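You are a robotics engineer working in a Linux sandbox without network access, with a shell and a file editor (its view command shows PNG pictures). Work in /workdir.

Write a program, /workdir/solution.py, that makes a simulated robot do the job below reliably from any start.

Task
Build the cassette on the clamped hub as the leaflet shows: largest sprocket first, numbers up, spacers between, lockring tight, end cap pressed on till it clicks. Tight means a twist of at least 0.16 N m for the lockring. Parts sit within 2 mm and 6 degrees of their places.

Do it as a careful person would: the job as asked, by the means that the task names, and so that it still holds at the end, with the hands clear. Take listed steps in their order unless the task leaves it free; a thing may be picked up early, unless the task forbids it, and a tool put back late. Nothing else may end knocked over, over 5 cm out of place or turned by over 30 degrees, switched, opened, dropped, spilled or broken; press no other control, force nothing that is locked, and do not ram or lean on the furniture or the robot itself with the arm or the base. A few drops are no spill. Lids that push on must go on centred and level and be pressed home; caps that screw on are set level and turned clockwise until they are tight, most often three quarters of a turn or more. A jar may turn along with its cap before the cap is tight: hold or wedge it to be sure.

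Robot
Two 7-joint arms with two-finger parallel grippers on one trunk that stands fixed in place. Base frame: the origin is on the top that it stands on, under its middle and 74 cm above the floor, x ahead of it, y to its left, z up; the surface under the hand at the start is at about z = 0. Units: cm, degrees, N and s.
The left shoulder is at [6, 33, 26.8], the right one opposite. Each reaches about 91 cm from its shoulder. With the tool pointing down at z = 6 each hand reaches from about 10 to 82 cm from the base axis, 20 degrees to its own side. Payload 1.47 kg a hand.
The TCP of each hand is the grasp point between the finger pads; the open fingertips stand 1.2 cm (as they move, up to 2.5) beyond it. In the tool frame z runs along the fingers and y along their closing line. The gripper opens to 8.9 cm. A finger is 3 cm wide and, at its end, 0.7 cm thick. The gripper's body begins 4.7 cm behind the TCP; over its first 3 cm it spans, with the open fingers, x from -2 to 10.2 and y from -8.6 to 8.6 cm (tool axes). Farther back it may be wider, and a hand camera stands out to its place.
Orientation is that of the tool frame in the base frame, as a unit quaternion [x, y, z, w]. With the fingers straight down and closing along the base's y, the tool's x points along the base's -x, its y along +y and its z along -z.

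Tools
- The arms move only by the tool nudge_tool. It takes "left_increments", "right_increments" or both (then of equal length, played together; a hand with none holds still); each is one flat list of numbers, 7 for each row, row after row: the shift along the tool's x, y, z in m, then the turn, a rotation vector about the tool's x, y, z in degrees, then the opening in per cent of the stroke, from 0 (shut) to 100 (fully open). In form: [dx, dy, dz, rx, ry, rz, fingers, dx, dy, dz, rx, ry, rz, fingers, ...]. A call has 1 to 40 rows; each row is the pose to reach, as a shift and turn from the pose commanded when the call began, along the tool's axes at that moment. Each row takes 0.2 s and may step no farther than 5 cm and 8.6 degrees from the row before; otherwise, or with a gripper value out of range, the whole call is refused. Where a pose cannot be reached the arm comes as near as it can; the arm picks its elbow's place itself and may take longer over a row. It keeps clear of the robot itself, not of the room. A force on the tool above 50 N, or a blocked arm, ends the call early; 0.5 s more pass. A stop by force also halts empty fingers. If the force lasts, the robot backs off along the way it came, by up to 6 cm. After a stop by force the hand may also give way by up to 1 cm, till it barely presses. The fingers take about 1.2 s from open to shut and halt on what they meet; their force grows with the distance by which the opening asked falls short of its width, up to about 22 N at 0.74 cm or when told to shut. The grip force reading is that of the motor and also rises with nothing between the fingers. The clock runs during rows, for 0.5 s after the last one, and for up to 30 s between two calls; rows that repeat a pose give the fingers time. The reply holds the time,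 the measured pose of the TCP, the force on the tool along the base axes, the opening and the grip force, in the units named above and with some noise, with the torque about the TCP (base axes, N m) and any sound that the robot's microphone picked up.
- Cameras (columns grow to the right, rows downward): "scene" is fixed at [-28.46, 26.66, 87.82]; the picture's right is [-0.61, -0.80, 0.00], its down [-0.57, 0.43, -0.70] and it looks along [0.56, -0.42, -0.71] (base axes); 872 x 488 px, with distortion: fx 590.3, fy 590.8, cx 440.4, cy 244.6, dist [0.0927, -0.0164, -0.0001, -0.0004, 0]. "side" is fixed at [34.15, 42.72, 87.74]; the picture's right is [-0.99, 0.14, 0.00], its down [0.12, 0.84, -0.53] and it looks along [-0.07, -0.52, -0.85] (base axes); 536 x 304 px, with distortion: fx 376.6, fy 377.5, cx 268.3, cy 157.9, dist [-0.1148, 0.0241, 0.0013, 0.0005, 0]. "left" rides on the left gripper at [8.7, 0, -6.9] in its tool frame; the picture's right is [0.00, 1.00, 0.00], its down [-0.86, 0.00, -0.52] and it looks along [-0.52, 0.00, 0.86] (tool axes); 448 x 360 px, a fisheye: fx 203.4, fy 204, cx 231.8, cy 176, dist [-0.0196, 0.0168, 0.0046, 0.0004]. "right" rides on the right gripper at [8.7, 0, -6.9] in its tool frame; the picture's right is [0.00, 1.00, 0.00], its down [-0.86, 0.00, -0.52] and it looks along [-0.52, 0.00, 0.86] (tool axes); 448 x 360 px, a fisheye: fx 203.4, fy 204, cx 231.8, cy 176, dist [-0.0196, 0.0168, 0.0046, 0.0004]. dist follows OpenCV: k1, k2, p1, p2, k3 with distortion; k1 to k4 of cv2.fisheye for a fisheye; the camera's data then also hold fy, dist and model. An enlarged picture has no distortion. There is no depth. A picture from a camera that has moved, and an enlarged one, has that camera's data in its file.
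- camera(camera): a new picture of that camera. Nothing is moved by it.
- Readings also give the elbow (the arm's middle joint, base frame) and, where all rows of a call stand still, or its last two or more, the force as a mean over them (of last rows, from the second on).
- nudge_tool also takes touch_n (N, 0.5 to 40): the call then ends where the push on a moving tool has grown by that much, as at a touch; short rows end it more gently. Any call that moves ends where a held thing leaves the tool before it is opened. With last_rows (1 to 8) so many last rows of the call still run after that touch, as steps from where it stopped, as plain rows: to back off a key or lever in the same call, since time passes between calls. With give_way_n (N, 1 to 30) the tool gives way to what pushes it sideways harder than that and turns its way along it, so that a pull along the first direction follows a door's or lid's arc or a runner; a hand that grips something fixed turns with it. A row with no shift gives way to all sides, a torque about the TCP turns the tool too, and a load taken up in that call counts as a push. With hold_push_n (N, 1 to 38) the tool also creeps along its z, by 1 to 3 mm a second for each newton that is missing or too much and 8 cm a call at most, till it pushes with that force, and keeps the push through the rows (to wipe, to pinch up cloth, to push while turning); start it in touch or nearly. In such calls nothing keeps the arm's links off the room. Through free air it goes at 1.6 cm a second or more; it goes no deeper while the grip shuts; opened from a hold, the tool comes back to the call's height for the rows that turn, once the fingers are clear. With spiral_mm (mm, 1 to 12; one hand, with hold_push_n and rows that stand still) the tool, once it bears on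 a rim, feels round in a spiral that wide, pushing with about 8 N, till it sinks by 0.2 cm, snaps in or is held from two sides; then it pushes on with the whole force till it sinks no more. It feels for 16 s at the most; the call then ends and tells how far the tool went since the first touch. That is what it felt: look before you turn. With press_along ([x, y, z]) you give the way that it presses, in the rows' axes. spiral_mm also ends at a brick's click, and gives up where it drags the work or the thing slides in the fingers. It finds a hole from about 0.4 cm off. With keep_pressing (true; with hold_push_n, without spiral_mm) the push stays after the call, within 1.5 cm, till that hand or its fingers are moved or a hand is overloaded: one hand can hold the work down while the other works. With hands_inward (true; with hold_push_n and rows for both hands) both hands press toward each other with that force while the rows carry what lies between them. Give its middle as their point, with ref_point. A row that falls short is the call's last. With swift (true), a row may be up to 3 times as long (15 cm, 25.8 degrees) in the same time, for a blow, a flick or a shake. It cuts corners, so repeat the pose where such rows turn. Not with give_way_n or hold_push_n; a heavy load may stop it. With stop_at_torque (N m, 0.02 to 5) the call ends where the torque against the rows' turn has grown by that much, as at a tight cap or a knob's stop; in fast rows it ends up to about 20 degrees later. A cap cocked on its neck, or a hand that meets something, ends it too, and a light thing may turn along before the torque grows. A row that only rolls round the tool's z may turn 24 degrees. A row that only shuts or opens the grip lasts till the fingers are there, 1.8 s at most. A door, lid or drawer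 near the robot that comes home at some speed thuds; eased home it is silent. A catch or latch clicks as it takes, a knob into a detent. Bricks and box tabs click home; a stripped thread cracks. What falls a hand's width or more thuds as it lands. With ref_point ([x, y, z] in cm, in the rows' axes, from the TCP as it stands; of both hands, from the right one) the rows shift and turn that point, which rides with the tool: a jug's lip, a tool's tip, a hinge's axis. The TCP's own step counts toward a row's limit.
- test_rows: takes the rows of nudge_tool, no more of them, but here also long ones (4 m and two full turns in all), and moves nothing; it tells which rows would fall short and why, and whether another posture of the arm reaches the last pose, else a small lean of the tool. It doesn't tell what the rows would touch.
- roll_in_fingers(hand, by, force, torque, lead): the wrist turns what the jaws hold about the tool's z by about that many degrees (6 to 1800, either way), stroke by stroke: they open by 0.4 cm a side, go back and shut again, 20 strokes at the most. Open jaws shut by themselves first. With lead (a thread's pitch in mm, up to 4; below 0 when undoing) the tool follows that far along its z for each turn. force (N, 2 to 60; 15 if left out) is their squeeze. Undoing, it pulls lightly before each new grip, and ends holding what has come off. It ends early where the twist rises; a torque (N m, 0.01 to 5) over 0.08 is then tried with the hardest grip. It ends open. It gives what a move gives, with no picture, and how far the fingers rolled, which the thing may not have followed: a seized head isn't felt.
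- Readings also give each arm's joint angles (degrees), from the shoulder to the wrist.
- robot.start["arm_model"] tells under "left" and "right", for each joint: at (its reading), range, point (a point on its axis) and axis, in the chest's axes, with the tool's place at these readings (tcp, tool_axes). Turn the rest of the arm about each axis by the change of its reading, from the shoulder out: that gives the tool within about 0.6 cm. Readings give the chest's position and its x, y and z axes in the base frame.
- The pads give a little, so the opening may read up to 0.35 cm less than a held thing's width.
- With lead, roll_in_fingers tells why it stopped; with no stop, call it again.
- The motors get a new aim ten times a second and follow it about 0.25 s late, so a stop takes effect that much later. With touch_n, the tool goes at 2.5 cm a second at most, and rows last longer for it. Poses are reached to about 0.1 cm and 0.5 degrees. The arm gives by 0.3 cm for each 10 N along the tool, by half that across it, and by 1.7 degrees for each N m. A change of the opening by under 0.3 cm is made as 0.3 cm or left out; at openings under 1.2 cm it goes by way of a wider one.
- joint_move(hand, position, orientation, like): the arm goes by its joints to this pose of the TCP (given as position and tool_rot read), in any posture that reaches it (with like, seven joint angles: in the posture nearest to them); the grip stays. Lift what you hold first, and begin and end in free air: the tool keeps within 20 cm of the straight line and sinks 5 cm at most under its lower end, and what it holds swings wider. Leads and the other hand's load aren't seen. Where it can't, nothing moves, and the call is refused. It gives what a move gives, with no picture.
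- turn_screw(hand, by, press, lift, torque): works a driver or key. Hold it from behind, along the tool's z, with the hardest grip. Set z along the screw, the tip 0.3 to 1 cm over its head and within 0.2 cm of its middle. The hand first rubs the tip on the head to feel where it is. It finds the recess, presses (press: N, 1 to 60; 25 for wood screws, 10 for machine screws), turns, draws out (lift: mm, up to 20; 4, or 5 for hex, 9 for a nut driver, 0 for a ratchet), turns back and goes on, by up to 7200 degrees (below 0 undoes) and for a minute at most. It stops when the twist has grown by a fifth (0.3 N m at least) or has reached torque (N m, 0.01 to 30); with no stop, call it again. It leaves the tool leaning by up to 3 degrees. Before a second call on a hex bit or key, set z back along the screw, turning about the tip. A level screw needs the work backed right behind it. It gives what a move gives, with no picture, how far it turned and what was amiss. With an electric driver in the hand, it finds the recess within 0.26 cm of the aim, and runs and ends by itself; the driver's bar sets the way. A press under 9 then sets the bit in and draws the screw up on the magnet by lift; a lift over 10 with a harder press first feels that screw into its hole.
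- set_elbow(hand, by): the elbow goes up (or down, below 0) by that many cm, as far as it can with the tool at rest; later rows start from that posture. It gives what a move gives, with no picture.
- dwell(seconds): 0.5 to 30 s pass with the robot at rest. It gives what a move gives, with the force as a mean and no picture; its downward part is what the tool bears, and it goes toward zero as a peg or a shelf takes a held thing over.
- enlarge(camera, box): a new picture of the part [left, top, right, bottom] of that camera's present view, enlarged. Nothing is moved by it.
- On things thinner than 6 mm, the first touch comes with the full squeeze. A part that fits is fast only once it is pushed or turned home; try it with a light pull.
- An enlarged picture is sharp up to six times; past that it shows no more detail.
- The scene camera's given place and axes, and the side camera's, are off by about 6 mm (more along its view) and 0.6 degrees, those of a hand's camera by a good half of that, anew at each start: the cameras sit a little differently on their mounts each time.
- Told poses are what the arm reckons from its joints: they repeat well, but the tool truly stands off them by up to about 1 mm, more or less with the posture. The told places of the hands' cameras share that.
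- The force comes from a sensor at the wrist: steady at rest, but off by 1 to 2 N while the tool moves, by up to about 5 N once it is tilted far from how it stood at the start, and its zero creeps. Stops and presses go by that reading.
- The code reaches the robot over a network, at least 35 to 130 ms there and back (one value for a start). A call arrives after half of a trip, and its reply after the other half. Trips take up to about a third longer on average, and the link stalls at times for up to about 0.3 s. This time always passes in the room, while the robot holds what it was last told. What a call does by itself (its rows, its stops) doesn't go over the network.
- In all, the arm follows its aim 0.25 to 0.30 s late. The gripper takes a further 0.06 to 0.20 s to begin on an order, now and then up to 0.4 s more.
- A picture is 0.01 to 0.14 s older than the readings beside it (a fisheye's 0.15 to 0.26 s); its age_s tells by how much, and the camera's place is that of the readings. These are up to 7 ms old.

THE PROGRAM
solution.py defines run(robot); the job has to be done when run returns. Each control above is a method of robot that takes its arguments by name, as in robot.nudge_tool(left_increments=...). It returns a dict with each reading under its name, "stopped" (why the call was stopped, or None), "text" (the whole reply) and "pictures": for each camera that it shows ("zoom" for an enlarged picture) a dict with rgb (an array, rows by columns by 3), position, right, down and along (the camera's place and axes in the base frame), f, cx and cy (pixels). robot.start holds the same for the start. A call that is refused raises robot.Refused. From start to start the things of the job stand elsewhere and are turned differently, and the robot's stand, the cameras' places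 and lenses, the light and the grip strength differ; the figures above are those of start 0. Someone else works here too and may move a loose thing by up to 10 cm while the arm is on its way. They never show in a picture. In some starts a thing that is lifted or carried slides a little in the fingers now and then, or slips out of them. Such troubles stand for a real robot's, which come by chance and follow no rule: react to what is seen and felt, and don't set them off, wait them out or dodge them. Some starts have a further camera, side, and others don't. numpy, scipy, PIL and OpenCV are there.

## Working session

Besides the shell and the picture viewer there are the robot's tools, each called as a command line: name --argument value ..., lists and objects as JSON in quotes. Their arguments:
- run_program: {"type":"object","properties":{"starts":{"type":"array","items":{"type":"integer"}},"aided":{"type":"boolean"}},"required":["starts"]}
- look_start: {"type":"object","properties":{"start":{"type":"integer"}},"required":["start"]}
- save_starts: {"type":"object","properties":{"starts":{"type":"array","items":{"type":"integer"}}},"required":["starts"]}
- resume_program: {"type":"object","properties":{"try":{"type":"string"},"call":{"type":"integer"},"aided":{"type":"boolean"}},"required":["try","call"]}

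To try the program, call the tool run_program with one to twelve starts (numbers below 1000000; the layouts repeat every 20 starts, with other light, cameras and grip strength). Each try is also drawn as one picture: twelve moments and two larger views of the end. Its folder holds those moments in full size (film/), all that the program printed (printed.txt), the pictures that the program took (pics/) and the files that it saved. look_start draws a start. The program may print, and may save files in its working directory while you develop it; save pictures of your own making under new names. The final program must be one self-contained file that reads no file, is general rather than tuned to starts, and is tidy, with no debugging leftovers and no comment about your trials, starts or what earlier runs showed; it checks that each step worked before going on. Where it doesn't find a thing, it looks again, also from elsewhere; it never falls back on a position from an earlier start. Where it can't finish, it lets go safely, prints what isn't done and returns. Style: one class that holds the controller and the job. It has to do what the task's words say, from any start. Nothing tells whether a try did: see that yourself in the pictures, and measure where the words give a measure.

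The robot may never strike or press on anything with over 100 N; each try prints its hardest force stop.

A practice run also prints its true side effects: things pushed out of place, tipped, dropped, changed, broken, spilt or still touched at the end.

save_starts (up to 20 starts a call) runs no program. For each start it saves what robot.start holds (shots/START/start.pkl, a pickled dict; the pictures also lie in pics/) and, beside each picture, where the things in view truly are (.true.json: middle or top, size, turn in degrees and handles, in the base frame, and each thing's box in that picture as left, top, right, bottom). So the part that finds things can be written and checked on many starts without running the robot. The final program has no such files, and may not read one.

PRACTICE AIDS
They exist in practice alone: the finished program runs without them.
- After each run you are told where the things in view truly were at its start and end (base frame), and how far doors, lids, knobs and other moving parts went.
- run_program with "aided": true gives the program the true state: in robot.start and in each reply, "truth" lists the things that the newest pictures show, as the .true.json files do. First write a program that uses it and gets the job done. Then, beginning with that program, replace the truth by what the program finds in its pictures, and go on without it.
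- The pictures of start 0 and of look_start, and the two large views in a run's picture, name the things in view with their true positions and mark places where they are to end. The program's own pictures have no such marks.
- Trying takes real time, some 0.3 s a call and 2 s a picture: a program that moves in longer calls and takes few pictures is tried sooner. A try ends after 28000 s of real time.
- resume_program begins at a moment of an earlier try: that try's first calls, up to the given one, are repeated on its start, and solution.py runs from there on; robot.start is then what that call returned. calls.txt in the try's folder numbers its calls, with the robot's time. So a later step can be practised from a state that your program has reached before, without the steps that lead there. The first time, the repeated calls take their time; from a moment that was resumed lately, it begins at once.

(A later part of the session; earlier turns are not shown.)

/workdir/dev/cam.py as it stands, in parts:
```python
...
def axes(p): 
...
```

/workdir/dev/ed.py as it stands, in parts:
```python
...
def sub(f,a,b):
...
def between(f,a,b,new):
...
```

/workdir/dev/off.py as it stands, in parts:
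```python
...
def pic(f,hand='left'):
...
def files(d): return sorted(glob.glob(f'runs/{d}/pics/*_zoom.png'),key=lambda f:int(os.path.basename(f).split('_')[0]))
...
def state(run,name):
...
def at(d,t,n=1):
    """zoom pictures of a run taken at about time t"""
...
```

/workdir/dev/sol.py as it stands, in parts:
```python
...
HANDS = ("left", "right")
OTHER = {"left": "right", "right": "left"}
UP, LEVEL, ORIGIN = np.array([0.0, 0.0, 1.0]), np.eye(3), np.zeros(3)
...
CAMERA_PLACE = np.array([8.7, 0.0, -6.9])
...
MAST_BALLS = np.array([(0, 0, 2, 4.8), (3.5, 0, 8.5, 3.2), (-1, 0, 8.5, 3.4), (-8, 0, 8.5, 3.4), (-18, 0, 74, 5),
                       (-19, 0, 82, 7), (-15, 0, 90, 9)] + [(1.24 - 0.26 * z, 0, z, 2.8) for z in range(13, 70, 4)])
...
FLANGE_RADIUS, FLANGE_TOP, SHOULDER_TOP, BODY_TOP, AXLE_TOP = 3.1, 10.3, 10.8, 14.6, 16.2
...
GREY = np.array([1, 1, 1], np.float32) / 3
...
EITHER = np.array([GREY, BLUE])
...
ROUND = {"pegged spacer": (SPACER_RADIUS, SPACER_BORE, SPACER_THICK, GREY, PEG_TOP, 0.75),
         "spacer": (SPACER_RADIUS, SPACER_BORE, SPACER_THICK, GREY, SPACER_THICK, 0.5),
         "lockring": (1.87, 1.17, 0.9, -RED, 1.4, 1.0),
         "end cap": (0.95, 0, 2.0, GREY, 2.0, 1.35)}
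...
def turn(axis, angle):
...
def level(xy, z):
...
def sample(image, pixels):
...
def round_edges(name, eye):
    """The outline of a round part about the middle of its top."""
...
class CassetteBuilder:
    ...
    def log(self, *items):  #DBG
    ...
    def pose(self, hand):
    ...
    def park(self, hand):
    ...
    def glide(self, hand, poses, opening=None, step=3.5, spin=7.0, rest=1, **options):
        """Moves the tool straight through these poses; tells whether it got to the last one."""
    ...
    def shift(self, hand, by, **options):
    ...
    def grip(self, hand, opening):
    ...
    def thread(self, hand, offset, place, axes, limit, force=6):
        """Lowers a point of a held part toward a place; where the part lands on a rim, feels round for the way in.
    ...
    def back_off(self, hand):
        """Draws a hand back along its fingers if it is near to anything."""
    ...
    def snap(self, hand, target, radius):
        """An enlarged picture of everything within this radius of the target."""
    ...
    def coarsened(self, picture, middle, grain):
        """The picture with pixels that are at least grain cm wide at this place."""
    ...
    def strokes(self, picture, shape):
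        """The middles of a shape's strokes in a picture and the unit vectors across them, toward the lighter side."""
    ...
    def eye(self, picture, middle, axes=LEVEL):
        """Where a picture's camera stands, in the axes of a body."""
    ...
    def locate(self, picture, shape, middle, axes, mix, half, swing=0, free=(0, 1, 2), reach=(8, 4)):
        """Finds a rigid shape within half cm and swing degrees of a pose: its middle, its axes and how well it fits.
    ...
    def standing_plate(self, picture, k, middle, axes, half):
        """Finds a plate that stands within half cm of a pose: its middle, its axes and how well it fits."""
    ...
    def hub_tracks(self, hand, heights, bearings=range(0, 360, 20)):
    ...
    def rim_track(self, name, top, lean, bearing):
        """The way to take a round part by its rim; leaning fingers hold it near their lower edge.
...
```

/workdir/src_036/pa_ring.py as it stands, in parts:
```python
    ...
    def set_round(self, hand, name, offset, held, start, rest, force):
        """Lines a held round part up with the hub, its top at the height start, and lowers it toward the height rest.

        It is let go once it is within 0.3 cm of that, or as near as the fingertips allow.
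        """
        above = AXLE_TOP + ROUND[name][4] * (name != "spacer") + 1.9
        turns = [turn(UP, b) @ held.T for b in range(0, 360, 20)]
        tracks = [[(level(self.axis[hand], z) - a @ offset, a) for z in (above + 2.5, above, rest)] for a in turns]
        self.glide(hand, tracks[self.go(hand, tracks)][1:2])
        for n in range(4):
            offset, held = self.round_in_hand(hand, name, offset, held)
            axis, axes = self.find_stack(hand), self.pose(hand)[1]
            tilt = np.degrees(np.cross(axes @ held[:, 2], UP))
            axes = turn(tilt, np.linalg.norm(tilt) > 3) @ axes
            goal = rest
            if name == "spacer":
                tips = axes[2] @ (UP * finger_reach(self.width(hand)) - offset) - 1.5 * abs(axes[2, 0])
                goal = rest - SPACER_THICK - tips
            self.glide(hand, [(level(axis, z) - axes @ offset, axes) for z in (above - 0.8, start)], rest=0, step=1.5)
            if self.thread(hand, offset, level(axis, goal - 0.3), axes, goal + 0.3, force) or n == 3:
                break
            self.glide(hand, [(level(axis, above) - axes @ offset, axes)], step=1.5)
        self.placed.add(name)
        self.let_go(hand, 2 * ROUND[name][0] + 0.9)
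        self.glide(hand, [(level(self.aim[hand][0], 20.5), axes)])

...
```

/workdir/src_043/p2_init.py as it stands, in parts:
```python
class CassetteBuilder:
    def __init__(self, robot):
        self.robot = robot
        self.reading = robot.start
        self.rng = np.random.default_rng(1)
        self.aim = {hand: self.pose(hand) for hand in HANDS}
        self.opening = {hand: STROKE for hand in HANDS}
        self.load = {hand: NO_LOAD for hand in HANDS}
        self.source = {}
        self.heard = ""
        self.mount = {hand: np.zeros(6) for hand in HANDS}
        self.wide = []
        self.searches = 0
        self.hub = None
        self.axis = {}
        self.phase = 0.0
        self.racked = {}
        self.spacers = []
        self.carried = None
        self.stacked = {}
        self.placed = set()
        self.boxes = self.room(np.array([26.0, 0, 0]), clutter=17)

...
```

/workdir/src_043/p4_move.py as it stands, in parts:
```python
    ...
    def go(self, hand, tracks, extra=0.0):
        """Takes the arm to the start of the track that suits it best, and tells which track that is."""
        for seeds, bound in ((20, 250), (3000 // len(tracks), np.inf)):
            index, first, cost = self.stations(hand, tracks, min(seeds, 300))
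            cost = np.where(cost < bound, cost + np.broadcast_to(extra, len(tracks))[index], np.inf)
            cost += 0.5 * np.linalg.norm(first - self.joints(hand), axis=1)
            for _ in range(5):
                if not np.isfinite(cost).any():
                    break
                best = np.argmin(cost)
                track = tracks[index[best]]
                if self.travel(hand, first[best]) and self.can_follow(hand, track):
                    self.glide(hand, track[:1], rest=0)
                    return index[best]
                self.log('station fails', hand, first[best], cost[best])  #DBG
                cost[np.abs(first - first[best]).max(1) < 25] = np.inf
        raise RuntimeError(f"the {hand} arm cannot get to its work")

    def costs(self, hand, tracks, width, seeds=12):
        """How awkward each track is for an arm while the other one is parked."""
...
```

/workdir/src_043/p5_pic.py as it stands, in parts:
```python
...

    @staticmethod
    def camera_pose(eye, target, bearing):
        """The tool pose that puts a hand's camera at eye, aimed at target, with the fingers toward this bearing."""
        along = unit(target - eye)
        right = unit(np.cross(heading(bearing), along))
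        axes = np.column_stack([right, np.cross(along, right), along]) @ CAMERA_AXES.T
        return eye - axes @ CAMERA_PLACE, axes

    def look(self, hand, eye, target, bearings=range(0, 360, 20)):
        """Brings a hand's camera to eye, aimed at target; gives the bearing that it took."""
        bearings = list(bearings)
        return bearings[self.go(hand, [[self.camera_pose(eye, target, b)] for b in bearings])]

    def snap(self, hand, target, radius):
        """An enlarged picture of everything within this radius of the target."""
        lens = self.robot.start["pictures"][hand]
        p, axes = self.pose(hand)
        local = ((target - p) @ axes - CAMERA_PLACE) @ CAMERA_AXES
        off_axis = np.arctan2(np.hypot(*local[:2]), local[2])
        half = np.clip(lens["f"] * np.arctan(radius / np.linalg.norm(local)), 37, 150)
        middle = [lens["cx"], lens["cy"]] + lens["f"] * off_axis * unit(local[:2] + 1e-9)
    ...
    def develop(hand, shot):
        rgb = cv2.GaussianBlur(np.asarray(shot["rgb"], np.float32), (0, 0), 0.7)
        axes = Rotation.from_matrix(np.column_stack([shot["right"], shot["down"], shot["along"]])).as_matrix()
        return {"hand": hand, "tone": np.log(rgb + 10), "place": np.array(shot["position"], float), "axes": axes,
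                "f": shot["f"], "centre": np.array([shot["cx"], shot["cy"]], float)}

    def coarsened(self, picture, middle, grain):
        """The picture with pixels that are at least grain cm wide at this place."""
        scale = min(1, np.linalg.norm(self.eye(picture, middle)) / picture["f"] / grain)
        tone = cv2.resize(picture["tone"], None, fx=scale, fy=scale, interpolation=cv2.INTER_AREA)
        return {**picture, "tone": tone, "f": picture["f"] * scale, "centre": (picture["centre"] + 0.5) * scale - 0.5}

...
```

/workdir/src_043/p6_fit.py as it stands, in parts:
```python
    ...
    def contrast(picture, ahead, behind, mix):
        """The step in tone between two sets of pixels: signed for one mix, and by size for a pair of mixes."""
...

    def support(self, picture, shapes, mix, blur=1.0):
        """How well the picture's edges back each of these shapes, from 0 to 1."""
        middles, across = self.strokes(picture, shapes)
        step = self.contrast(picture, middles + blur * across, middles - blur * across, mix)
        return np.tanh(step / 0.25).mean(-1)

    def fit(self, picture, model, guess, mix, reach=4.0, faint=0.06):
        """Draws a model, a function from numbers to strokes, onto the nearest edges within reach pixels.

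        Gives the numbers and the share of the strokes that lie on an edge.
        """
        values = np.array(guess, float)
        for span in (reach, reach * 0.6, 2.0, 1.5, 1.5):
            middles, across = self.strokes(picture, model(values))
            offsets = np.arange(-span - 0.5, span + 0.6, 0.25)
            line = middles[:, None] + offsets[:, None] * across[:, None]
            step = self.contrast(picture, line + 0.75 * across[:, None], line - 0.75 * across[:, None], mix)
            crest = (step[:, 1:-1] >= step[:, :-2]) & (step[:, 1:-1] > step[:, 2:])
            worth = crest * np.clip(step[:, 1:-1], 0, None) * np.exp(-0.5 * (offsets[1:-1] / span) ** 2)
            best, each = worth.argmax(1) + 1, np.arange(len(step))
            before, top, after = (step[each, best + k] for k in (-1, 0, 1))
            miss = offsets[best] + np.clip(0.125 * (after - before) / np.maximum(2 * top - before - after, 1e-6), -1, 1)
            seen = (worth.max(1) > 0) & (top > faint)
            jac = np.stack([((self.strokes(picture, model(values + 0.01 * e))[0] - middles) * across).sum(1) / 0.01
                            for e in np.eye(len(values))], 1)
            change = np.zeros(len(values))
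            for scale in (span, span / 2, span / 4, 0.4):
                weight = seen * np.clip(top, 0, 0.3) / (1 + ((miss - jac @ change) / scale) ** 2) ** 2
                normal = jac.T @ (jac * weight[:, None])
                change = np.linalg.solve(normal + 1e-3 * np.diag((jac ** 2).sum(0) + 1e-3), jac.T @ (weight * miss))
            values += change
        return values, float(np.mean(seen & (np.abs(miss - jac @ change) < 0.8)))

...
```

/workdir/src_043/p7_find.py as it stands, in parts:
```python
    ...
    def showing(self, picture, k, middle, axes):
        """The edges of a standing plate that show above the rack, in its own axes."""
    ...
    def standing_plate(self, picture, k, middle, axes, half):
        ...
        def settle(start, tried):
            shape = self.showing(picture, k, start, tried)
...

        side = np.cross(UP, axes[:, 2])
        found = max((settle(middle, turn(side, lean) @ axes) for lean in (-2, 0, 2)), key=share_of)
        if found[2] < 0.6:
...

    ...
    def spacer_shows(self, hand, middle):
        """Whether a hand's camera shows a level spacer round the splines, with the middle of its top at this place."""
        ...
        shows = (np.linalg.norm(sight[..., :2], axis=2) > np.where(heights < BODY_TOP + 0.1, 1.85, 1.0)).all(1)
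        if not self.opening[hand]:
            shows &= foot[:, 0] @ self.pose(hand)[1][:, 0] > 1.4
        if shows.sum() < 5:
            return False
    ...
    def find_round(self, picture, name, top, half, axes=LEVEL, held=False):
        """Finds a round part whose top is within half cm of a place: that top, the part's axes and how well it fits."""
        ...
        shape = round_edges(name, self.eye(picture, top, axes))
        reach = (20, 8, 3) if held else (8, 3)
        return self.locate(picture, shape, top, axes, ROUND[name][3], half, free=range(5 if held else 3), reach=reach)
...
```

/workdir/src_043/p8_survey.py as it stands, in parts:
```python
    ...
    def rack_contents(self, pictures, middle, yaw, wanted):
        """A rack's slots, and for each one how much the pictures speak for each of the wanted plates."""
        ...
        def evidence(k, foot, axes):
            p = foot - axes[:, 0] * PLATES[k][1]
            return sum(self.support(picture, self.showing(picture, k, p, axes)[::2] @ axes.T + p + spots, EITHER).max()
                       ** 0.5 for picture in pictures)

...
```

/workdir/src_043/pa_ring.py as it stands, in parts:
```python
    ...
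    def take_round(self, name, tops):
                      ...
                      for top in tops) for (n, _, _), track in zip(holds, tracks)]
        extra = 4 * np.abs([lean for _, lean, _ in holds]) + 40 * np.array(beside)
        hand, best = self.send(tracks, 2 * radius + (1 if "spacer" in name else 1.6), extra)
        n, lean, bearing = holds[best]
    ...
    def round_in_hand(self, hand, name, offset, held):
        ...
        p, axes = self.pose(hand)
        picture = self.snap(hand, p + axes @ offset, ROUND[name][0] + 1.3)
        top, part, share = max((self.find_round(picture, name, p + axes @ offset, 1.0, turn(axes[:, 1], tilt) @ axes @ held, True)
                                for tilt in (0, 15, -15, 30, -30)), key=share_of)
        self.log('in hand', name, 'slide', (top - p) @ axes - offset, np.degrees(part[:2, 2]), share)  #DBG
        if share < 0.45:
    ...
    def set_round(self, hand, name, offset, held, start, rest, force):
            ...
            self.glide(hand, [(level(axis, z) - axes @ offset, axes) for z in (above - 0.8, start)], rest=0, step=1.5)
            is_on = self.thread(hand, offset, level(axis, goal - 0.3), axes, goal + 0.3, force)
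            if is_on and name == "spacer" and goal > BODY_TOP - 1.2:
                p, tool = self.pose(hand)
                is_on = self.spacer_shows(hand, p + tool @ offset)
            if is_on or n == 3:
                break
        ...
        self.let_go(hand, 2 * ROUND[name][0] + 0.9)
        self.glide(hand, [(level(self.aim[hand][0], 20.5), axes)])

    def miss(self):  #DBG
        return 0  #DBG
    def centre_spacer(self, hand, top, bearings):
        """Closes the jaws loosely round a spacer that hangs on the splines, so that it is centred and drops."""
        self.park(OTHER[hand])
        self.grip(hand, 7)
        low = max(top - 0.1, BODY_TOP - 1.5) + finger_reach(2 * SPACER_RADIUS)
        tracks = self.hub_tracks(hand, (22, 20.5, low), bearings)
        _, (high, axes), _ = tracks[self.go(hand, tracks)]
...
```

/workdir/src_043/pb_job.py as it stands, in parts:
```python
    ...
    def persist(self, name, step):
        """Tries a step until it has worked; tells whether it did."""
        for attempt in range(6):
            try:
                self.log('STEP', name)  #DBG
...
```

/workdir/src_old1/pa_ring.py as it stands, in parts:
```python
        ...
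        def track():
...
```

View /workdir/v/a.png

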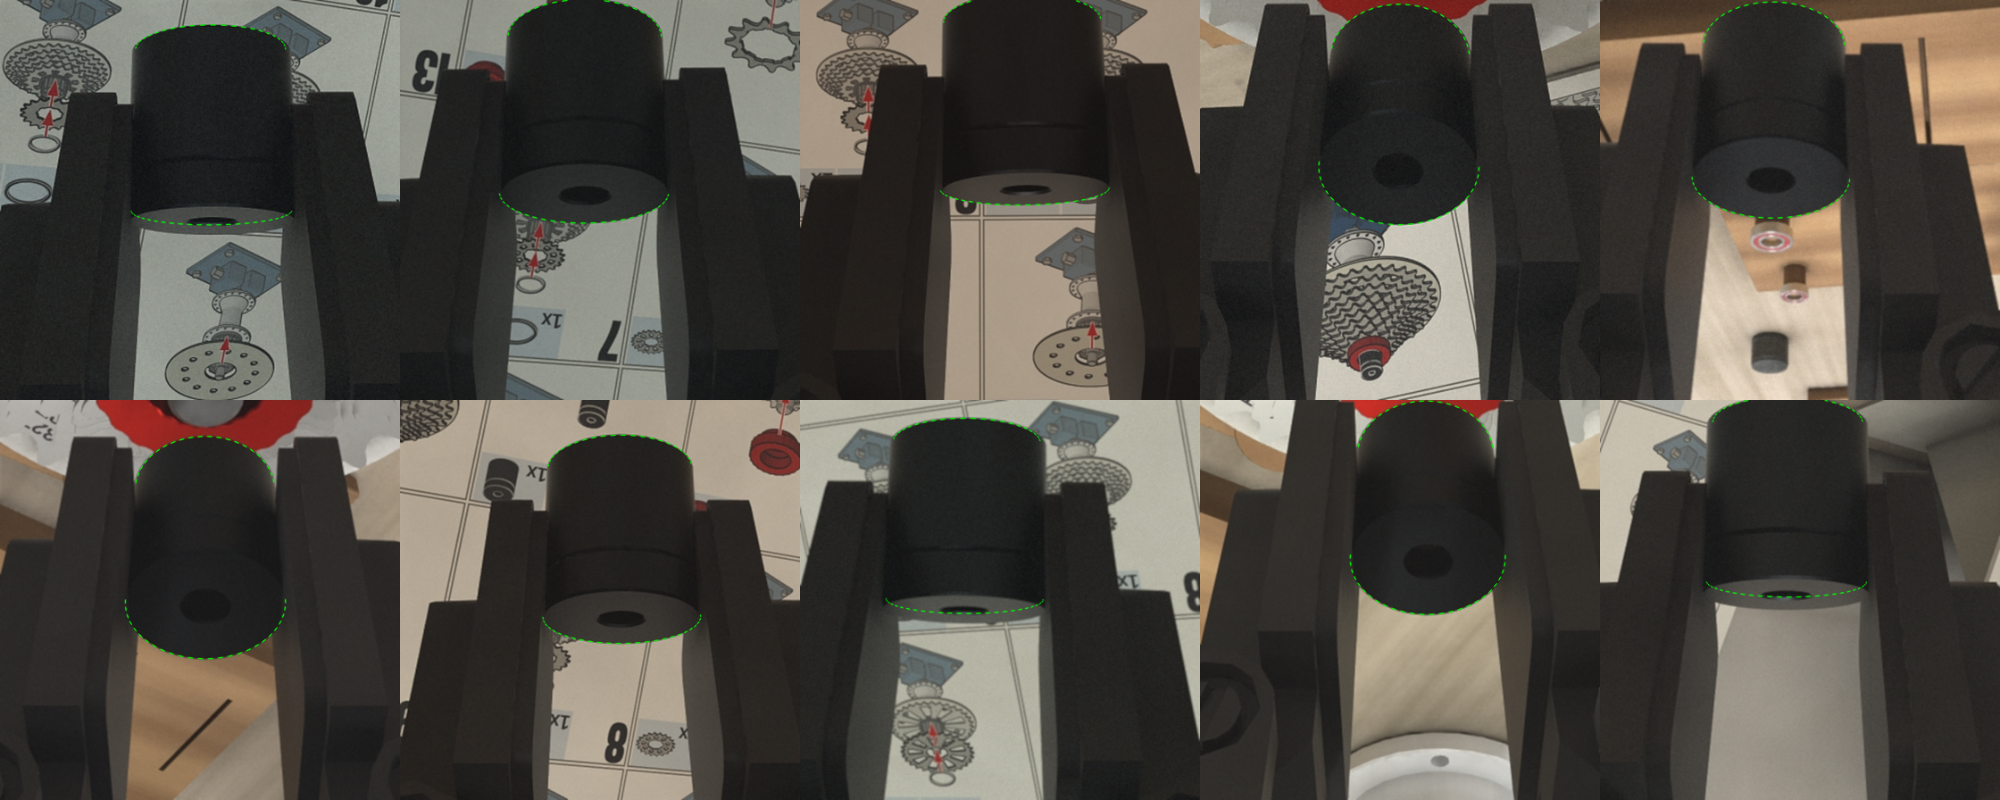

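```bash
cd /workdir; cat > dev/t50.py <<'E'
from off import *
import re
ims=[]
for s in (232,233,234,236,237,238,239,241,242,243):
    d=f'043_start{s}'; c=state(d,'left1'); L=open(f'runs/{d}/log.txt').read()
    t=int(re.search(r'\[(\d+)\] in hand end cap',L)[1]); hand=re.findall(r'take end cap (\w+) (-?\d+)',L)[-1]; 
    p=pic(at(d,t)[0],hand[0]); top=level(c.axis[hand[0]],20.1)
    pc=c.coarsened(p,top,0.025); y=p['axes'][:,0]; out=[]
    for half,free,reach in ((0.1,3,(8,3)),(0.1,5,(8,3)),(0.2,3,(4,3)),(1.0,5,(20,8,3))):
        ax=LEVEL; sh=round_edges('end cap',c.eye(pc,top,ax))
        m,a,sh_=c.locate(pc,sh,top,ax,GREY,half,free=range(free),reach=reach); out.append((np.round(m-top,2).tolist(),np.degrees(a[:2,2]).round().tolist(),round(sh_,2)))
    print(s,hand,*out)
E
python3 dev/t50.py
```

```text
232 ('left', '-35') ([0.03, -0.1, 0.06], [0.0, 0.0], 0.83) ([0.07, -0.09, 0.04], [-1.0, -1.0], 0.83) ([0.03, -0.1, 0.06], [0.0, 0.0], 0.83) ([0.41, 0.03, -0.1], [1.0, 0.0], 0.62)
233 ('left', '-25') ([-0.02, 0.14, 0.0], [0.0, 0.0], 0.79) ([-0.02, 0.14, 0.0], [-0.0, -0.0], 0.79) ([-0.02, 0.14, 0.0], [0.0, 0.0], 0.79) ([-0.02, 0.14, 0.0], [-0.0, -0.0], 0.79)
234 ('right', '-35') ([-0.14, -0.0, 0.04], [0.0, 0.0], 0.6) ([-0.13, 0.01, 0.03], [-0.0, 0.0], 0.58) ([-0.14, -0.0, 0.04], [0.0, 0.0], 0.6) ([-0.13, 0.01, 0.03], [-0.0, 0.0], 0.58)
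236 ('left', '0') ([0.04, -0.04, -0.0], [0.0, 0.0], 0.9) ([0.07, -0.06, -0.02], [1.0, -1.0], 0.92) ([0.04, -0.04, -0.0], [0.0, 0.0], 0.9) ([0.07, -0.06, -0.02], [1.0, -1.0], 0.92)
237 ('right', '-15') ([-0.01, 0.1, 0.15], [0.0, 0.0], 0.88) ([-0.01, 0.1, 0.15], [-0.0, -0.0], 0.9) ([-0.01, 0.1, 0.15], [0.0, 0.0], 0.88) ([-0.01, 0.11, 0.15], [-0.0, -0.0], 0.88)
238 ('right', '0') ([0.07, -0.04, 0.08], [0.0, 0.0], 0.9) ([0.04, -0.01, 0.07], [-1.0, 1.0], 0.92) ([0.07, -0.04, 0.08], [0.0, 0.0], 0.9) ([0.04, -0.01, 0.07], [-1.0, 1.0], 0.92)
239 ('left', '-25') ([0.02, -0.07, 0.05], [0.0, 0.0], 0.9) ([0.02, -0.06, 0.04], [-1.0, -0.0], 0.9) ([0.02, -0.07, 0.05], [0.0, 0.0], 0.88) ([0.02, -0.07, 0.05], [-0.0, -0.0], 0.9)
241 ('right', '-35') ([-0.06, 0.05, 0.06], [0.0, 0.0], 0.77) ([-0.01, 0.01, 0.04], [-1.0, -0.0], 0.81) ([-0.06, 0.05, 0.06], [0.0, 0.0], 0.77) ([0.37, -0.13, -0.12], [1.0, -1.0], 0.6)
242 ('right', '0') ([-0.0, 0.07, 0.05], [0.0, 0.0], 0.92) ([-0.05, 0.14, 0.01], [-1.0, 2.0], 1.0) ([-0.0, 0.07, 0.05], [0.0, 0.0], 0.92) ([-0.05, 0.13, 0.01], [-1.0, 2.0], 0.98)
243 ('left', '-35') ([0.06, -0.11, 0.02], [0.0, 0.0], 0.69) ([0.07, -0.1, 0.01], [-0.0, -0.0], 0.67) ([0.06, -0.11, 0.02], [0.0, 0.0], 0.69) ([0.43, 0.19, -0.17], [2.0, 2.0], 0.46)
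```

```bash
cd /workdir/dev; cat ed.py; python3 - <<'E'
from ed import *
sub('pa_ring.py','''            if is_on and name == "spacer" and goal > BODY_TOP - 1.2:
                p, tool = self.pose(hand)
                is_on = self.spacer_shows(hand, p + tool @ offset)
''','')
sub('pa_ring.py','''            is_on = self.thread(hand, offset, level(axis, goal - 0.3), axes, goal + 0.3, force)
            if is_on or n == 3:
''','''            if self.thread(hand, offset, level(axis, goal - 0.3), axes, goal + 0.3, force) or n == 3:
''')
sub('pa_ring.py','''        self.glide(hand, [(level(self.aim[hand][0], 20.5), axes)])

''','''        if not self.shift(hand, UP * (20.5 - self.aim[hand][0][2])):
            self.back_off(hand)

''')
sub('p7_find.py','''        if not self.opening[hand]:
            shows &= foot[:, 0] @ self.pose(hand)[1][:, 0] > 1.4
''','')
sub('p7_find.py','''reach = (20, 8, 3) if held else (8, 3)''','''reach = (20, 8, 3) if held and half > 0.5 else (8, 3)''')
between('pa_ring.py','''        picture = self.snap(hand, p + axes @ offset, ROUND[name][0] + 1.3)''','''        self.log('in hand', name''','''        top, part = p + axes @ offset, axes @ held
        picture = self.snap(hand, top - part[:, 2] * ROUND[name][2] / 2, ROUND[name][0] + 1.3)
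        starts = [(0.1, part)] + [(1.0, turn(axes[:, 1], tilt) @ part) for tilt in (0, 15, -15, 30, -30)]
        top, part, share = max((self.find_round(picture, name, top, *start, True) for start in starts), key=share_of)
''')
sub('pa_ring.py','''        self.park(OTHER[hand])
        self.grip(hand, 5.2)
        tracks = self.hub_tracks(hand, (22, 20, 17))''','''        self.park(OTHER[hand])
        self.park(hand)
        self.grip(hand, 5.2)
        tracks = self.hub_tracks(hand, (22, 20, 17))''')
sub('pa_ring.py','''        extra = 4 * np.abs([lean for _, lean, _ in holds]) + 40 * np.array(beside)
''','''        sights = np.array([np.linspace(p + axes @ CAMERA_PLACE, track[2][0], 6) for track in tracks for p, axes in track[1:2]])
        past_mast = (np.linalg.norm(sights[:, :, None] - MAST_BALLS[:, :3], axis=3) - MAST_BALLS[:, 3]).min((1, 2))
        extra = 4 * np.abs([lean for _, lean, _ in holds]) + 40 * np.array(beside) + 40 * np.maximum(4 - past_mast, 0)
''')
E
cd ..; ./mk.sh; grep -n -A12 "STEP lockring" runs/043_start243/log.txt | grep -v glide | cut -c1-200 | head -40; sed -n '/def round_in_hand/,/return/p' src/pa_ring.py
```

```text
def _f(f): return '/workdir/src/'+f+('' if f.endswith('.py') else '.py')
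def sub(f,a,b):
    f=_f(f); s=open(f).read(); assert s.count(a)==1,(f,a,s.count(a)); open(f,'w').write(s.replace(a,b))
def between(f,a,b,new):
    f=_f(f); s=open(f).read(); i=s.index(a); j=s.index(b,i+1) if b else len(s); open(f,'w').write(s[:i]+new+s[j:])
807:[915] STEP lockring
808-[915] send {'left': 0, 'right': 0}
809-[915] jm right [25.55, -46.69, 44.29] [-35.0, -40.0, 0.0, 115.0, 0.0, 105.0, -47.7] dq 2.5 None
811-[920] jm left [20.09, -1.55, 30.04] [4.85, -35.58, 36.83, 132.73, 46.87, 83.03, -113.82] dq 3.15 None
813-[923] loose lockring [([9.5, 0.2, 1.0], 1.0)]
814-[923] send {'left': 196, 'right': 196}
816-[926] jm left [11.22, 1.5, 10.86] [23.44, -32.73, 52.23, 158.63, 54.16, 51.18, -106.5] dq 2.66 None
819-[930] take lockring left 15 220 [9.63, 0.17, 1.31] [0.03, 0.04, -0.09] 0.27
--
830:[936] STEP lockring
831-[936] send {'left': 0, 'right': 0}
833-[937] jm left [25.36, 8.86, 29.5] [-8.33, -36.77, 25.4, 138.7, 45.73, 94.33, -136.66] dq 3.63 None
835-[940] loose lockring [([9.2, -0.1, 0.1], 1.0)]
836-[940] send {'left': 196, 'right': 196}
838-[943] jm left [16.05, -1.25, 20.7] [10.27, -32.32, 42.56, 144.41, 51.13, 72.62, -127.19] dq 0.56 None
839-[945] jm left [11.21, 1.5, 10.86] [23.65, -32.63, 52.06, 158.66, 54.04, 51.07, -106.39] dq 2.15 None
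842-[948] take lockring left 15 220 [9.64, 0.17, 1.41] [0.05, 0.03, 0.01] 0.25
--
853:[954] STEP lockring
854-[954] send {'left': 0, 'right': 0}
856-[956] jm left [24.31, -11.21, 30.31] [1.94, -13.34, 51.64, 116.58, 34.44, 67.78, -78.4] dq 0.66 None
858-[959] loose lockring [([8.8, 1.2, -1.0], 1.0)]
859-[959] send {'left': 194, 'right': 194}
861-[962] jm left [11.21, 1.53, 10.86] [41.29, -25.21, 34.88, 160.16, 43.06, 42.97, -98.41] dq 0.22 None
864-[966] take lockring left 15 220 [9.62, 0.17, 1.38] [0.04, 0.0, -0.02] 0.27
865-[966] take lockring left 15 220 [9.23, -0.01, 2.29] [-0.35, -0.17, 0.89] 0.27
--
875:[972] STEP lockring
876-[972] send {'left': 0, 'right': 0}
878-[973] jm left [17.63, 4.1, 22.51] [9.25, -43.89, 34.46, 149.47, 48.19, 79.69, -141.29] dq 3.25 None
880-[976] loose lockring [([9.6, 0.2, 1.5], 1.0)]
881-[976] send {'left': 194, 'right': 194}
883-[979] jm left [14.86, 5.03, 15.85] [12.42, -41.43, 46.05, 153.52, 45.26, 71.62, -136.34] dq 2.48 None
884-[980] jm left [12.85, 1.34, 10.48] [9.04, -22.07, 54.72, 152.66, 52.24, 58.76, -134.58] dq 0.84 None
887-[984] take lockring left 25 200 [9.51, 0.17, 1.68] [-0.05, 0.03, 0.28] 0.65
    def round_in_hand(self, hand, name, offset, held):
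        """Where a round part sits in the fingers: the middle of its top and its axes, in the tool frame."""
        p, axes = self.pose(hand)
        top, part = p + axes @ offset, axes @ held
        picture = self.snap(hand, top - part[:, 2] * ROUND[name][2] / 2, ROUND[name][0] + 1.3)
        starts = [(0.1, part)] + [(1.0, turn(axes[:, 1], tilt) @ part) for tilt in (0, 15, -15, 30, -30)]
        top, part, share = max((self.find_round(picture, name, top, *start, True) for start in starts), key=share_of)
        self.log('in hand', name, 'slide', (top - p) @ axes - offset, np.degrees(part[:2, 2]), share)  #DBG
        if share < 0.45:
            raise RuntimeError(f"the {name} does not show in the fingers")
        return (top - p) @ axes, axes.T @ part
```

```bash
cd /workdir/dev; python3 - <<'E'
from ed import *
sub('p4_move.py','''        """Takes the arm to the start of the track that suits it best, and tells which track that is."""
''','''        """Takes the arm to the start of the track that suits it best, and tells which track that is.

        After each failure of a step the choice is left more to chance, so that the same one is not made again.
        """
        extra = extra + self.rng.uniform(0, 25 * self.attempt, len(tracks))
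''')
sub('p4_move.py','''cost + np.broadcast_to(extra, len(tracks))[index]''','''cost + extra[index]''')
sub('pb_job.py','''        for attempt in range(6):
''','''        for self.attempt in range(6):
''')
sub('p2_init.py','''        self.searches = 0
''','''        self.searches = 0
        self.attempt = 0
''')
E
cd ..; cat > dev/t52.py <<'E'
from off import *
c=state('043_start243','left2'); top=np.array([9.63,.17,1.4])
for lean,b in ((15,220),(25,200),(0,0),(0,90),(15,180),(-15,0),(15,260),(15,100),(-25,20)):
    tr=c.rim_track('lockring',top,lean,b); p,ax=tr[1]
    s=np.linspace(p+ax@CAMERA_PLACE,tr[2][0],6); print(lean,b,s[0],(np.linalg.norm(s[:,None]-MAST_BALLS[:,:3],axis=2)-MAST_BALLS[:,3]).min().round(1),[c.costs(h,[tr],5.3,60).round() for h in HANDS])
F=at('043_start243',930)+at('043_start243',984); print(F)
cv2.imwrite('v/a.png',np.hstack([cv2.resize(cv2.imread(f),(400,400)) for f in F]))
E
python3 dev/t52.py
```

```text
15 220 [ 5.39 -3.39 15.91] 1.4 [array([133.]), array([133.])]
25 200 [ 6.66 -0.91 16.78] 1.8 [array([113.]), array([113.])]
0 0 [18.33  0.17 13.72] 4.9 [array([inf]), array([inf])]
0 90 [ 9.63  8.87 13.72] 4.1 [array([inf]), array([inf])]
15 180 [ 4.09  0.17 15.91] 0.4 [array([inf]), array([inf])]
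-15 0 [20.9   0.17 11.4 ] 4.9 [array([inf]), array([inf])]
15 260 [ 8.67 -5.28 15.91] 2.9 [array([inf]), array([inf])]
15 100 [ 8.67  5.62 15.91] 3.0 [array([inf]), array([inf])]
-25 20 [21.48  4.48  9.43] 5.0 [array([160.]), array([160.])]
['runs/043_start243/pics/806_zoom.png', 'runs/043_start243/pics/853_zoom.png']
```

View /workdir/v/a.png

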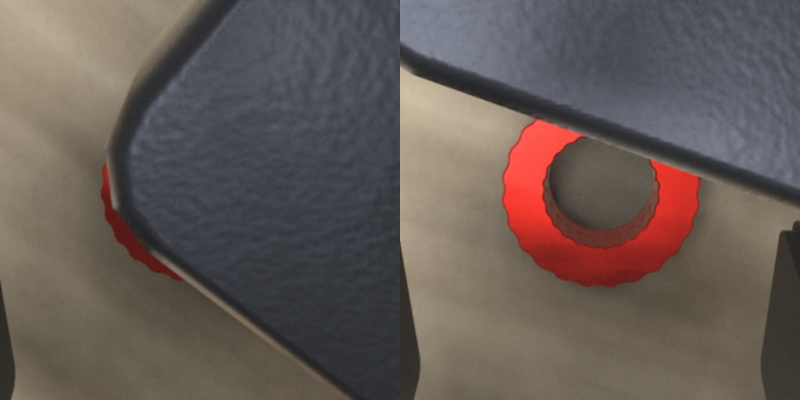

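```bash
cd /workdir; for s in 239 242; do sed -n '1,/STEP 32/p' runs/043_start$s/log.txt | grep -E "standing|rack|TROUBLE|hold" | cut -c1-170; done; python3 mont.py v/a.png 3 520 runs/043_start239/pics/114_zoom.png runs/043_start239/pics/157_zoom.png runs/043_start242/pics/118_zoom.png
```

```text
[46] rack [33.11, 20.84, 2.0] 0.41 0.42
[46] rack [33.69, 21.01, 2.0] 0.38 0.48
[58] rack [33.63, -29.32, 2.0] -13.37 0.08
[58] rack [33.52, -29.72, 2.0] -7.87 0.06
[58] racked [8, 6, 3, 4, 1, 9, 5, 7, 2, 0] [1.56, 1.48, 1.47, 1.48, 1.52, 1.36, 1.24, 1.38, 1.25, 0.94]
[67] hold 0 right (0, -1)
[67] standing 0 [45.17, -32.7, 7.6] [2.24, -1.18, -0.09] [0.11, 0.58, -1.87] [9.83, 30.8, 104.62] 0.2
[67] TROUBLE spoke guard the plate is not in its slot
[91] rack [33.13, 20.95, 2.0] 0.34 0.47
[91] rack [33.78, 21.09, 2.0] 0.52 0.48
[101] rack [31.28, -28.11, 2.0] -17.6 0.48
[101] rack [34.16, -29.15, 2.0] -17.54 0.44
[101] racked [8, 6, 3, 4, 1, 9, 5, 7, 2, 0] [1.56, 1.5, 1.47, 1.45, 1.51, 1.59, 1.41, 1.54, 1.46, 1.17]
[109] hold 0 right (0, -1)
[109] standing 0 [44.3, -35.27, 7.75] [1.02, -3.25, 0.06] [-0.02, 0.05, -1.75] [12.85, 33.3, 102.13] 0.24
[109] TROUBLE spoke guard the plate is not in its slot
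[132] rack [33.16, 21.12, 2.0] 0.39 0.5
[132] rack [33.76, 20.88, 2.0] 0.51 0.47
[142] rack [33.51, -28.82, 2.0] -17.6 0.53
[142] rack [34.18, -29.06, 2.0] -17.57 0.47
[142] racked [8, 6, 3, 4, 1, 9, 5, 7, 2, 0] [1.54, 1.48, 1.51, 1.44, 1.48, 1.61, 1.4, 1.54, 1.47, 1.16]
[154] hold 0 right (0, -1)
[154] standing 0 [44.6, -33.64, 7.8] [1.3, -1.69, 0.1] [-0.01, 0.09, -1.86] [2.81, 2.69, 0.07] 0.25
[154] TROUBLE spoke guard the plate is not in its slot
[177] rack [33.15, 20.93, 2.0] 0.36 0.47
[177] rack [33.75, 20.89, 2.0] 0.44 0.48
[187] rack [31.2, -28.08, 2.0] -17.67 0.5
[187] rack [34.13, -29.11, 2.0] -17.53 0.5
[187] racked [8, 6, 3, 4, 1, 9, 5, 7, 2, 0] [1.57, 1.46, 1.51, 1.46, 1.52, 1.59, 1.39, 1.53, 1.43, 1.16]
[195] hold 0 right (0, -1)
[195] standing 0 [42.5, -32.0, 7.75] [-0.74, -0.01, 0.05] [0.03, 0.06, -4.2] [4.58, 0.55, 0.04] 0.63
[47] rack [29.8, 24.08, 2.0] 2.44 0.45
[47] rack [30.43, 24.12, 2.0] 2.42 0.47
[64] rack [27.3, -23.71, 2.0] 2.66 0.06
[64] rack [24.43, -23.93, 2.0] -0.37 0.08
[64] racked [8, 6, 3, 4, 1, 0, 9, 5, 7, 2] [1.59, 1.52, 1.56, 1.53, 1.52, 0.66, 1.28, 1.15, 1.02, 0.88]
[71] hold 0 right (40, -1)
[71] standing 0 [13.48, -24.86, 7.87] [-1.18, -1.0, 0.18] [0.08, 0.15, 1.64] [-1.65, -0.14, 0.08] 0.08
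[71] TROUBLE spoke guard the plate is not in its slot
[97] rack [29.83, 24.06, 2.0] 2.48 0.42
[97] rack [30.38, 24.13, 2.0] 2.4 0.47
[108] rack [27.88, -26.98, 2.0] -18.62 0.53
[108] rack [28.51, -27.21, 2.0] -18.6 0.48
[108] racked [8, 6, 3, 4, 1, 9, 5, 7, 2, 0] [1.59, 1.52, 1.54, 1.52, 1.55, 1.63, 1.45, 1.57, 1.44, 1.26]
[119] hold 0 right (0, -1)
[119] standing 0 [39.38, -31.18, 7.82] [1.81, -0.92, 0.13] [0.09, 0.35, -0.77] [-16.21, -52.2, 40.03] 0.21
[119] TROUBLE spoke guard the plate is not in its slot
[143] rack [29.84, 24.15, 2.0] 2.4 0.44
[143] rack [30.42, 24.22, 2.0] 2.46 0.45
[153] rack [27.92, -27.01, 2.0] -18.73 0.5
[153] rack [28.54, -27.15, 2.0] -18.7 0.56
[153] racked [8, 6, 3, 4, 1, 9, 5, 7, 2, 0] [1.59, 1.52, 1.56, 1.52, 1.53, 1.65, 1.5, 1.56, 1.45, 1.3]
[164] hold 0 right (0, -1)
[164] standing 0 [39.32, -31.98, 7.4] [1.73, -1.77, -0.29] [-0.36, -1.09, -0.17] [-14.6, -50.33, 34.0] 0.27
[164] TROUBLE spoke guard the plate is not in its slot
[190] rack [29.86, 24.14, 2.0] 2.39 0.47
[190] rack [30.39, 24.43, 2.0] 2.45 0.47
[200] rack [28.39, -27.15, 2.0] -18.75 0.42
[200] rack [28.52, -27.22, 2.0] -18.52 0.48
[200] racked [8, 6, 3, 4, 1, 9, 5, 7, 2, 0] [1.6, 1.49, 1.51, 1.54, 1.55, 1.64, 1.47, 1.61, 1.46, 1.32]
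[206] hold 0 left (20, 1)
[206] standing 0 [37.11, -29.99, 7.6] [-0.33, 0.23, -0.09] [-0.07, -0.15, -3.24] [2.34, -3.2, 0.02] 0.47
```

View /workdir/v/a.png

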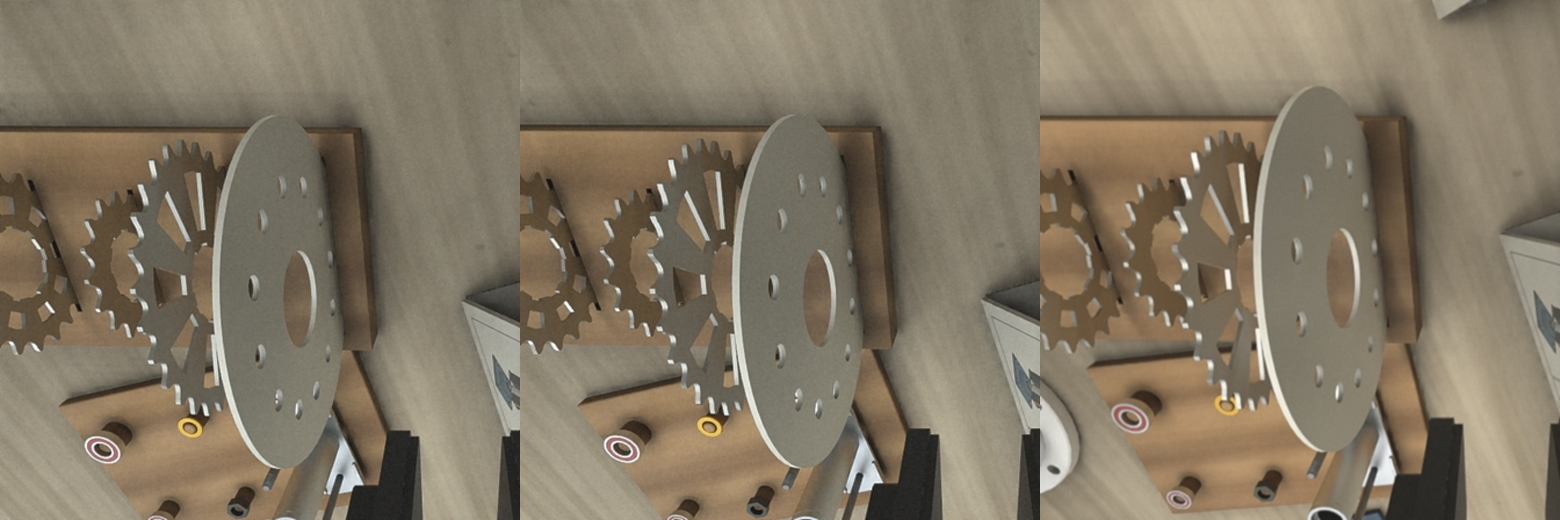

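```bash
cd /workdir; cat > dev/t53.py <<'E'
from off import *
import re
old=CassetteBuilder.support
def field(picture,blur,eps):
    key=('f',round(blur,1),eps)
    if key not in picture:
        tones=picture['tone']@EITHER.T
        slope=cv2.Sobel(tones,-1,1,0)+1j*cv2.Sobel(tones,-1,0,1)
        f=np.nan_to_num((slope**2).sum(2)/((np.abs(slope)**2).sum(2)+eps**2))
        picture[key]=cv2.GaussianBlur(np.dstack([f.real,f.imag]).astype(np.float32),(0,0),blur*BL)
    return picture[key]
def new(self,picture,shapes,mix,blur=1.0):
    if np.ndim(mix)==1: return old(self,picture,shapes,mix,blur)
    middles,across=self.strokes(picture,shapes)
    f=np.nan_to_num(sample(field(picture,blur,EPS),middles)); x,y=across[...,0],across[...,1]
    return (f[...,0]*(x*x-y*y)+f[...,1]*2*x*y).mean(-1)
cases=[]
for s in range(232,244):
    d=f'043_start{s}'; L=open(f'runs/{d}/log.txt').read()
    got=re.findall(r'hold (\d) (\w+) .*\n(?:.*\n)*?\[(\d+)\] standing (\d) (\[.*?\]) (\[.*?\]) .* ([\d.]+)\n',L)
    c=state(d,'left19' if os.path.exists(f'runs/{d}/left19.pkl') else 'left20'); c.log=lambda *a:0
    for _,hand,t,k,p,dp,sh in got:
        k=int(k); F=at(d,int(t))
        if not F or (k>2 and (k+s)%3): continue
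        ax=c.racked[k][1] if k in c.racked else c.racked[2][1] if s in (239,242) else state(d,'left20').racked[k][1]
        p=np.array(eval(p)); g=p-eval(dp)
        if float(sh)<.4:
            if (s,int(t)) not in ((239,109),(239,154),(242,119),(242,164)): continue
            p=np.array((42.5,-32.0,7.75) if s==239 else (37.1,-29.9,7.65))
        cases.append((c,s,k,pic(F[-1],hand),p,g,ax))
print(len(cases))
for name,fn,EPS,BL in (('old',old,0,0),('new',new,.15,.5),('new',new,.3,.5)):
    CassetteBuilder.support=fn; rng=np.random.default_rng(0); bad=[]; t0=time.time()
    for c,s,k,P,p,g,ax in cases:
        for n in range(2):
            g2=g+n*level(rng.uniform(-.6,.6,2),0); a2=turn(rng.normal(0,1,3)*[0,1,1],n)@ax
            m,a,sh=c.standing_plate(P,k,g2,a2,1.5)
            if np.linalg.norm(m-p)>.35 or sh<(.55 if k else .4): bad.append((s,k,n,round(float(np.linalg.norm(m-p)),1),round(sh,2)))
    print(name,EPS,BL,len(bad),bad,round(time.time()-t0))
E
python3 dev/t53.py
```

```text
60
old 0 0 8 [(233, 1, 1, 0.1, 0.38), (239, 0, 0, 2.6, 0.21), (239, 0, 1, 2.5, 0.25), (239, 0, 0, 2.7, 0.25), (239, 0, 1, 2.6, 0.24), (242, 0, 0, 2.9, 0.21), (242, 0, 0, 2.9, 0.21), (242, 0, 1, 3.0, 0.24)] 30
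new 0.15 0.5 2 [(233, 1, 1, 0.0, 0.38), (242, 0, 1, 2.8, 0.24)] 29
new 0.3 0.5 2 [(233, 1, 1, 0.0, 0.38), (242, 0, 1, 2.8, 0.24)] 28
```

```bash
cd /workdir/dev; python3 - <<'E'
from ed import *
between('p6_fit.py','''    def support(self''','''    def fit(self''','''    @staticmethod
    def edge_field(picture, blur):
        """The direction across the edges at each pixel, as a vector of twice its angle that is 1 long at most."""
        if blur not in picture["fields"]:
            tones = picture["tone"] @ EITHER.T
            slope = cv2.Sobel(tones, -1, 1, 0) + 1j * cv2.Sobel(tones, -1, 0, 1)
            field = np.nan_to_num((slope ** 2).sum(2) / ((np.abs(slope) ** 2).sum(2) + 0.04))
            picture["fields"][blur] = cv2.GaussianBlur(np.dstack([field.real, field.imag]), (0, 0), blur / 2)
        return picture["fields"][blur]

    def support(self, picture, shapes, mix, blur=1.0):
        """How well the picture's edges back each of these shapes, up to 1."""
        middles, across = self.strokes(picture, shapes)
        if np.ndim(mix) == 1:
            step = self.contrast(picture, middles + blur * across, middles - blur * across, mix)
            return np.tanh(step / 0.25).mean(-1)
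        field = np.nan_to_num(sample(self.edge_field(picture, round(blur, 1)), middles))
        return ((field @ [1, 1j]) * (across @ [1, -1j]) ** 2).real.mean(-1)

''')
sub('p5_pic.py','''"centre": np.array([shot["cx"], shot["cy"]], float)}''','''"centre": np.array([shot["cx"], shot["cy"]], float), "fields": {}}''')
sub('p5_pic.py','''        return {**picture, "tone": tone, "f": picture["f"] * scale, "centre": (picture["centre"] + 0.5) * scale - 0.5}''',
'''        centre = (picture["centre"] + 0.5) * scale - 0.5
        return {**picture, "tone": tone, "f": picture["f"] * scale, "centre": centre, "fields": {}}''')
sub('p7_find.py','for lean in (-2, 0, 2))','for lean in (-4, -2, 0, 2))')
sub('p8_survey.py','''            return sum(self.support(picture, self.showing(picture, k, p, axes)[::2] @ axes.T + p + spots, EITHER).max()
                       ** 0.5 for picture in pictures)''','''            return sum(self.support(picture, self.showing(picture, k, p, axes)[::2] @ axes.T + p + spots, EITHER)
                       .max(initial=0) ** 0.5 for picture in pictures)''')
E
cd ..; cat > dev/t54.py <<'E'
from off import *
import re
for s in range(232,244):
    d=f'043_start{s}'; L=open(f'runs/{d}/log.txt').read().split('STEP spoke')[0]; c=state(d,'left20'); c.log=lambda *a:0
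    R=re.findall(r'\[(\d+)\] rack (\[.*?\]) (\S+)',L); T=[float(l.split()[1]) for l in open(f'runs/{d}/calls.txt') if 'enlarge' in l]; F=files(d)
    J=[(float(t),h) for t,h in re.findall(r'\[(\d+)\] jm (\w+)',L)]; sc=[]
    for t,m,y in R[::2]:
        idx=[i for i,x in enumerate(T) if x<int(t)+.6][-2:]
        P=[pic(F[i],[h for tt,h in J if tt<=T[i]+.5][-1]) for i in idx]
        sc+=list(c.rack_contents(P,np.array(eval(m)),float(y),range(10))[1])
    sc=np.array(sc); r,k=linear_sum_assignment(sc,maximize=True)
    print(s,k,re.search(r'racked (\[.*?\])',L)[1],sc[r,k].round(2),'margin',np.min(sc[r,k]-np.sort(np.where(np.eye(10)[k]>0,0,sc),1)[:,-1]).round(2))
E
python3 dev/t54.py
```

```text
232 [8 6 3 4 1 9 5 7 2 0] [8, 6, 3, 4, 1, 9, 5, 7, 2, 0] [1.31 1.19 1.3  1.29 1.47 1.24 1.24 1.2  1.32 1.34] margin 0.07
233 [8 6 3 4 1 9 5 7 2 0] [8, 6, 3, 4, 1, 9, 5, 7, 2, 0] [1.3  1.18 1.32 1.33 1.49 0.82 1.29 1.3  1.37 1.37] margin 0.05
234 [8 6 3 4 1 9 5 7 2 0] [8, 6, 3, 4, 1, 9, 5, 7, 2, 0] [1.32 1.12 1.25 1.35 1.53 1.28 1.21 1.2  1.32 1.45] margin 0.04
235 [8 6 3 4 1 9 5 7 2 0] [8, 6, 3, 4, 1, 9, 5, 7, 2, 0] [1.31 1.11 1.27 1.33 1.44 1.31 1.22 1.24 1.32 1.39] margin 0.02
236 [8 6 3 4 1 9 5 7 2 0] [8, 6, 3, 4, 1, 9, 5, 7, 2, 0] [1.28 1.15 1.31 1.33 1.48 1.25 1.22 1.26 1.33 1.4 ] margin 0.08
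237 [8 6 3 4 1 9 5 7 2 0] [8, 6, 3, 4, 1, 9, 5, 7, 2, 0] [1.29 1.16 1.32 1.34 1.5  1.3  1.18 1.29 1.31 1.47] margin 0.05
238 [8 6 3 4 1 9 5 7 2 0] [8, 6, 3, 4, 1, 9, 5, 7, 2, 0] [1.25 1.1  1.23 1.31 1.43 1.21 1.15 1.19 1.3  1.33] margin 0.02
239 [8 6 3 4 1 9 5 7 2 0] [8, 6, 3, 4, 1, 9, 5, 7, 2, 0] [1.28 1.13 1.3  1.32 1.44 1.2  1.11 1.28 1.43 1.04] margin -0.04
240 [8 6 3 4 1 9 5 7 2 0] [8, 6, 3, 4, 1, 9, 5, 7, 2, 0] [1.31 1.12 1.26 1.29 1.45 1.26 1.22 1.28 1.3  1.33] margin 0.02
241 [8 6 3 4 1 9 5 7 2 0] [8, 6, 3, 4, 1, 9, 5, 7, 2, 0] [1.3  1.24 1.34 1.32 1.49 1.25 1.21 1.29 1.35 1.43] margin 0.07
242 [8 6 3 4 1 7 5 2 9 0] [8, 6, 3, 4, 1, 0, 9, 5, 7, 2] [1.3  1.2  1.36 1.34 1.46 0.82 0.87 0.64 1.07 0.47] margin -0.32
243 [8 6 3 4 1 9 5 7 2 0] [8, 6, 3, 4, 1, 9, 5, 7, 2, 0] [1.26 1.08 1.33 1.32 1.5  1.24 1.24 1.27 1.36 1.39] margin -0.01
```

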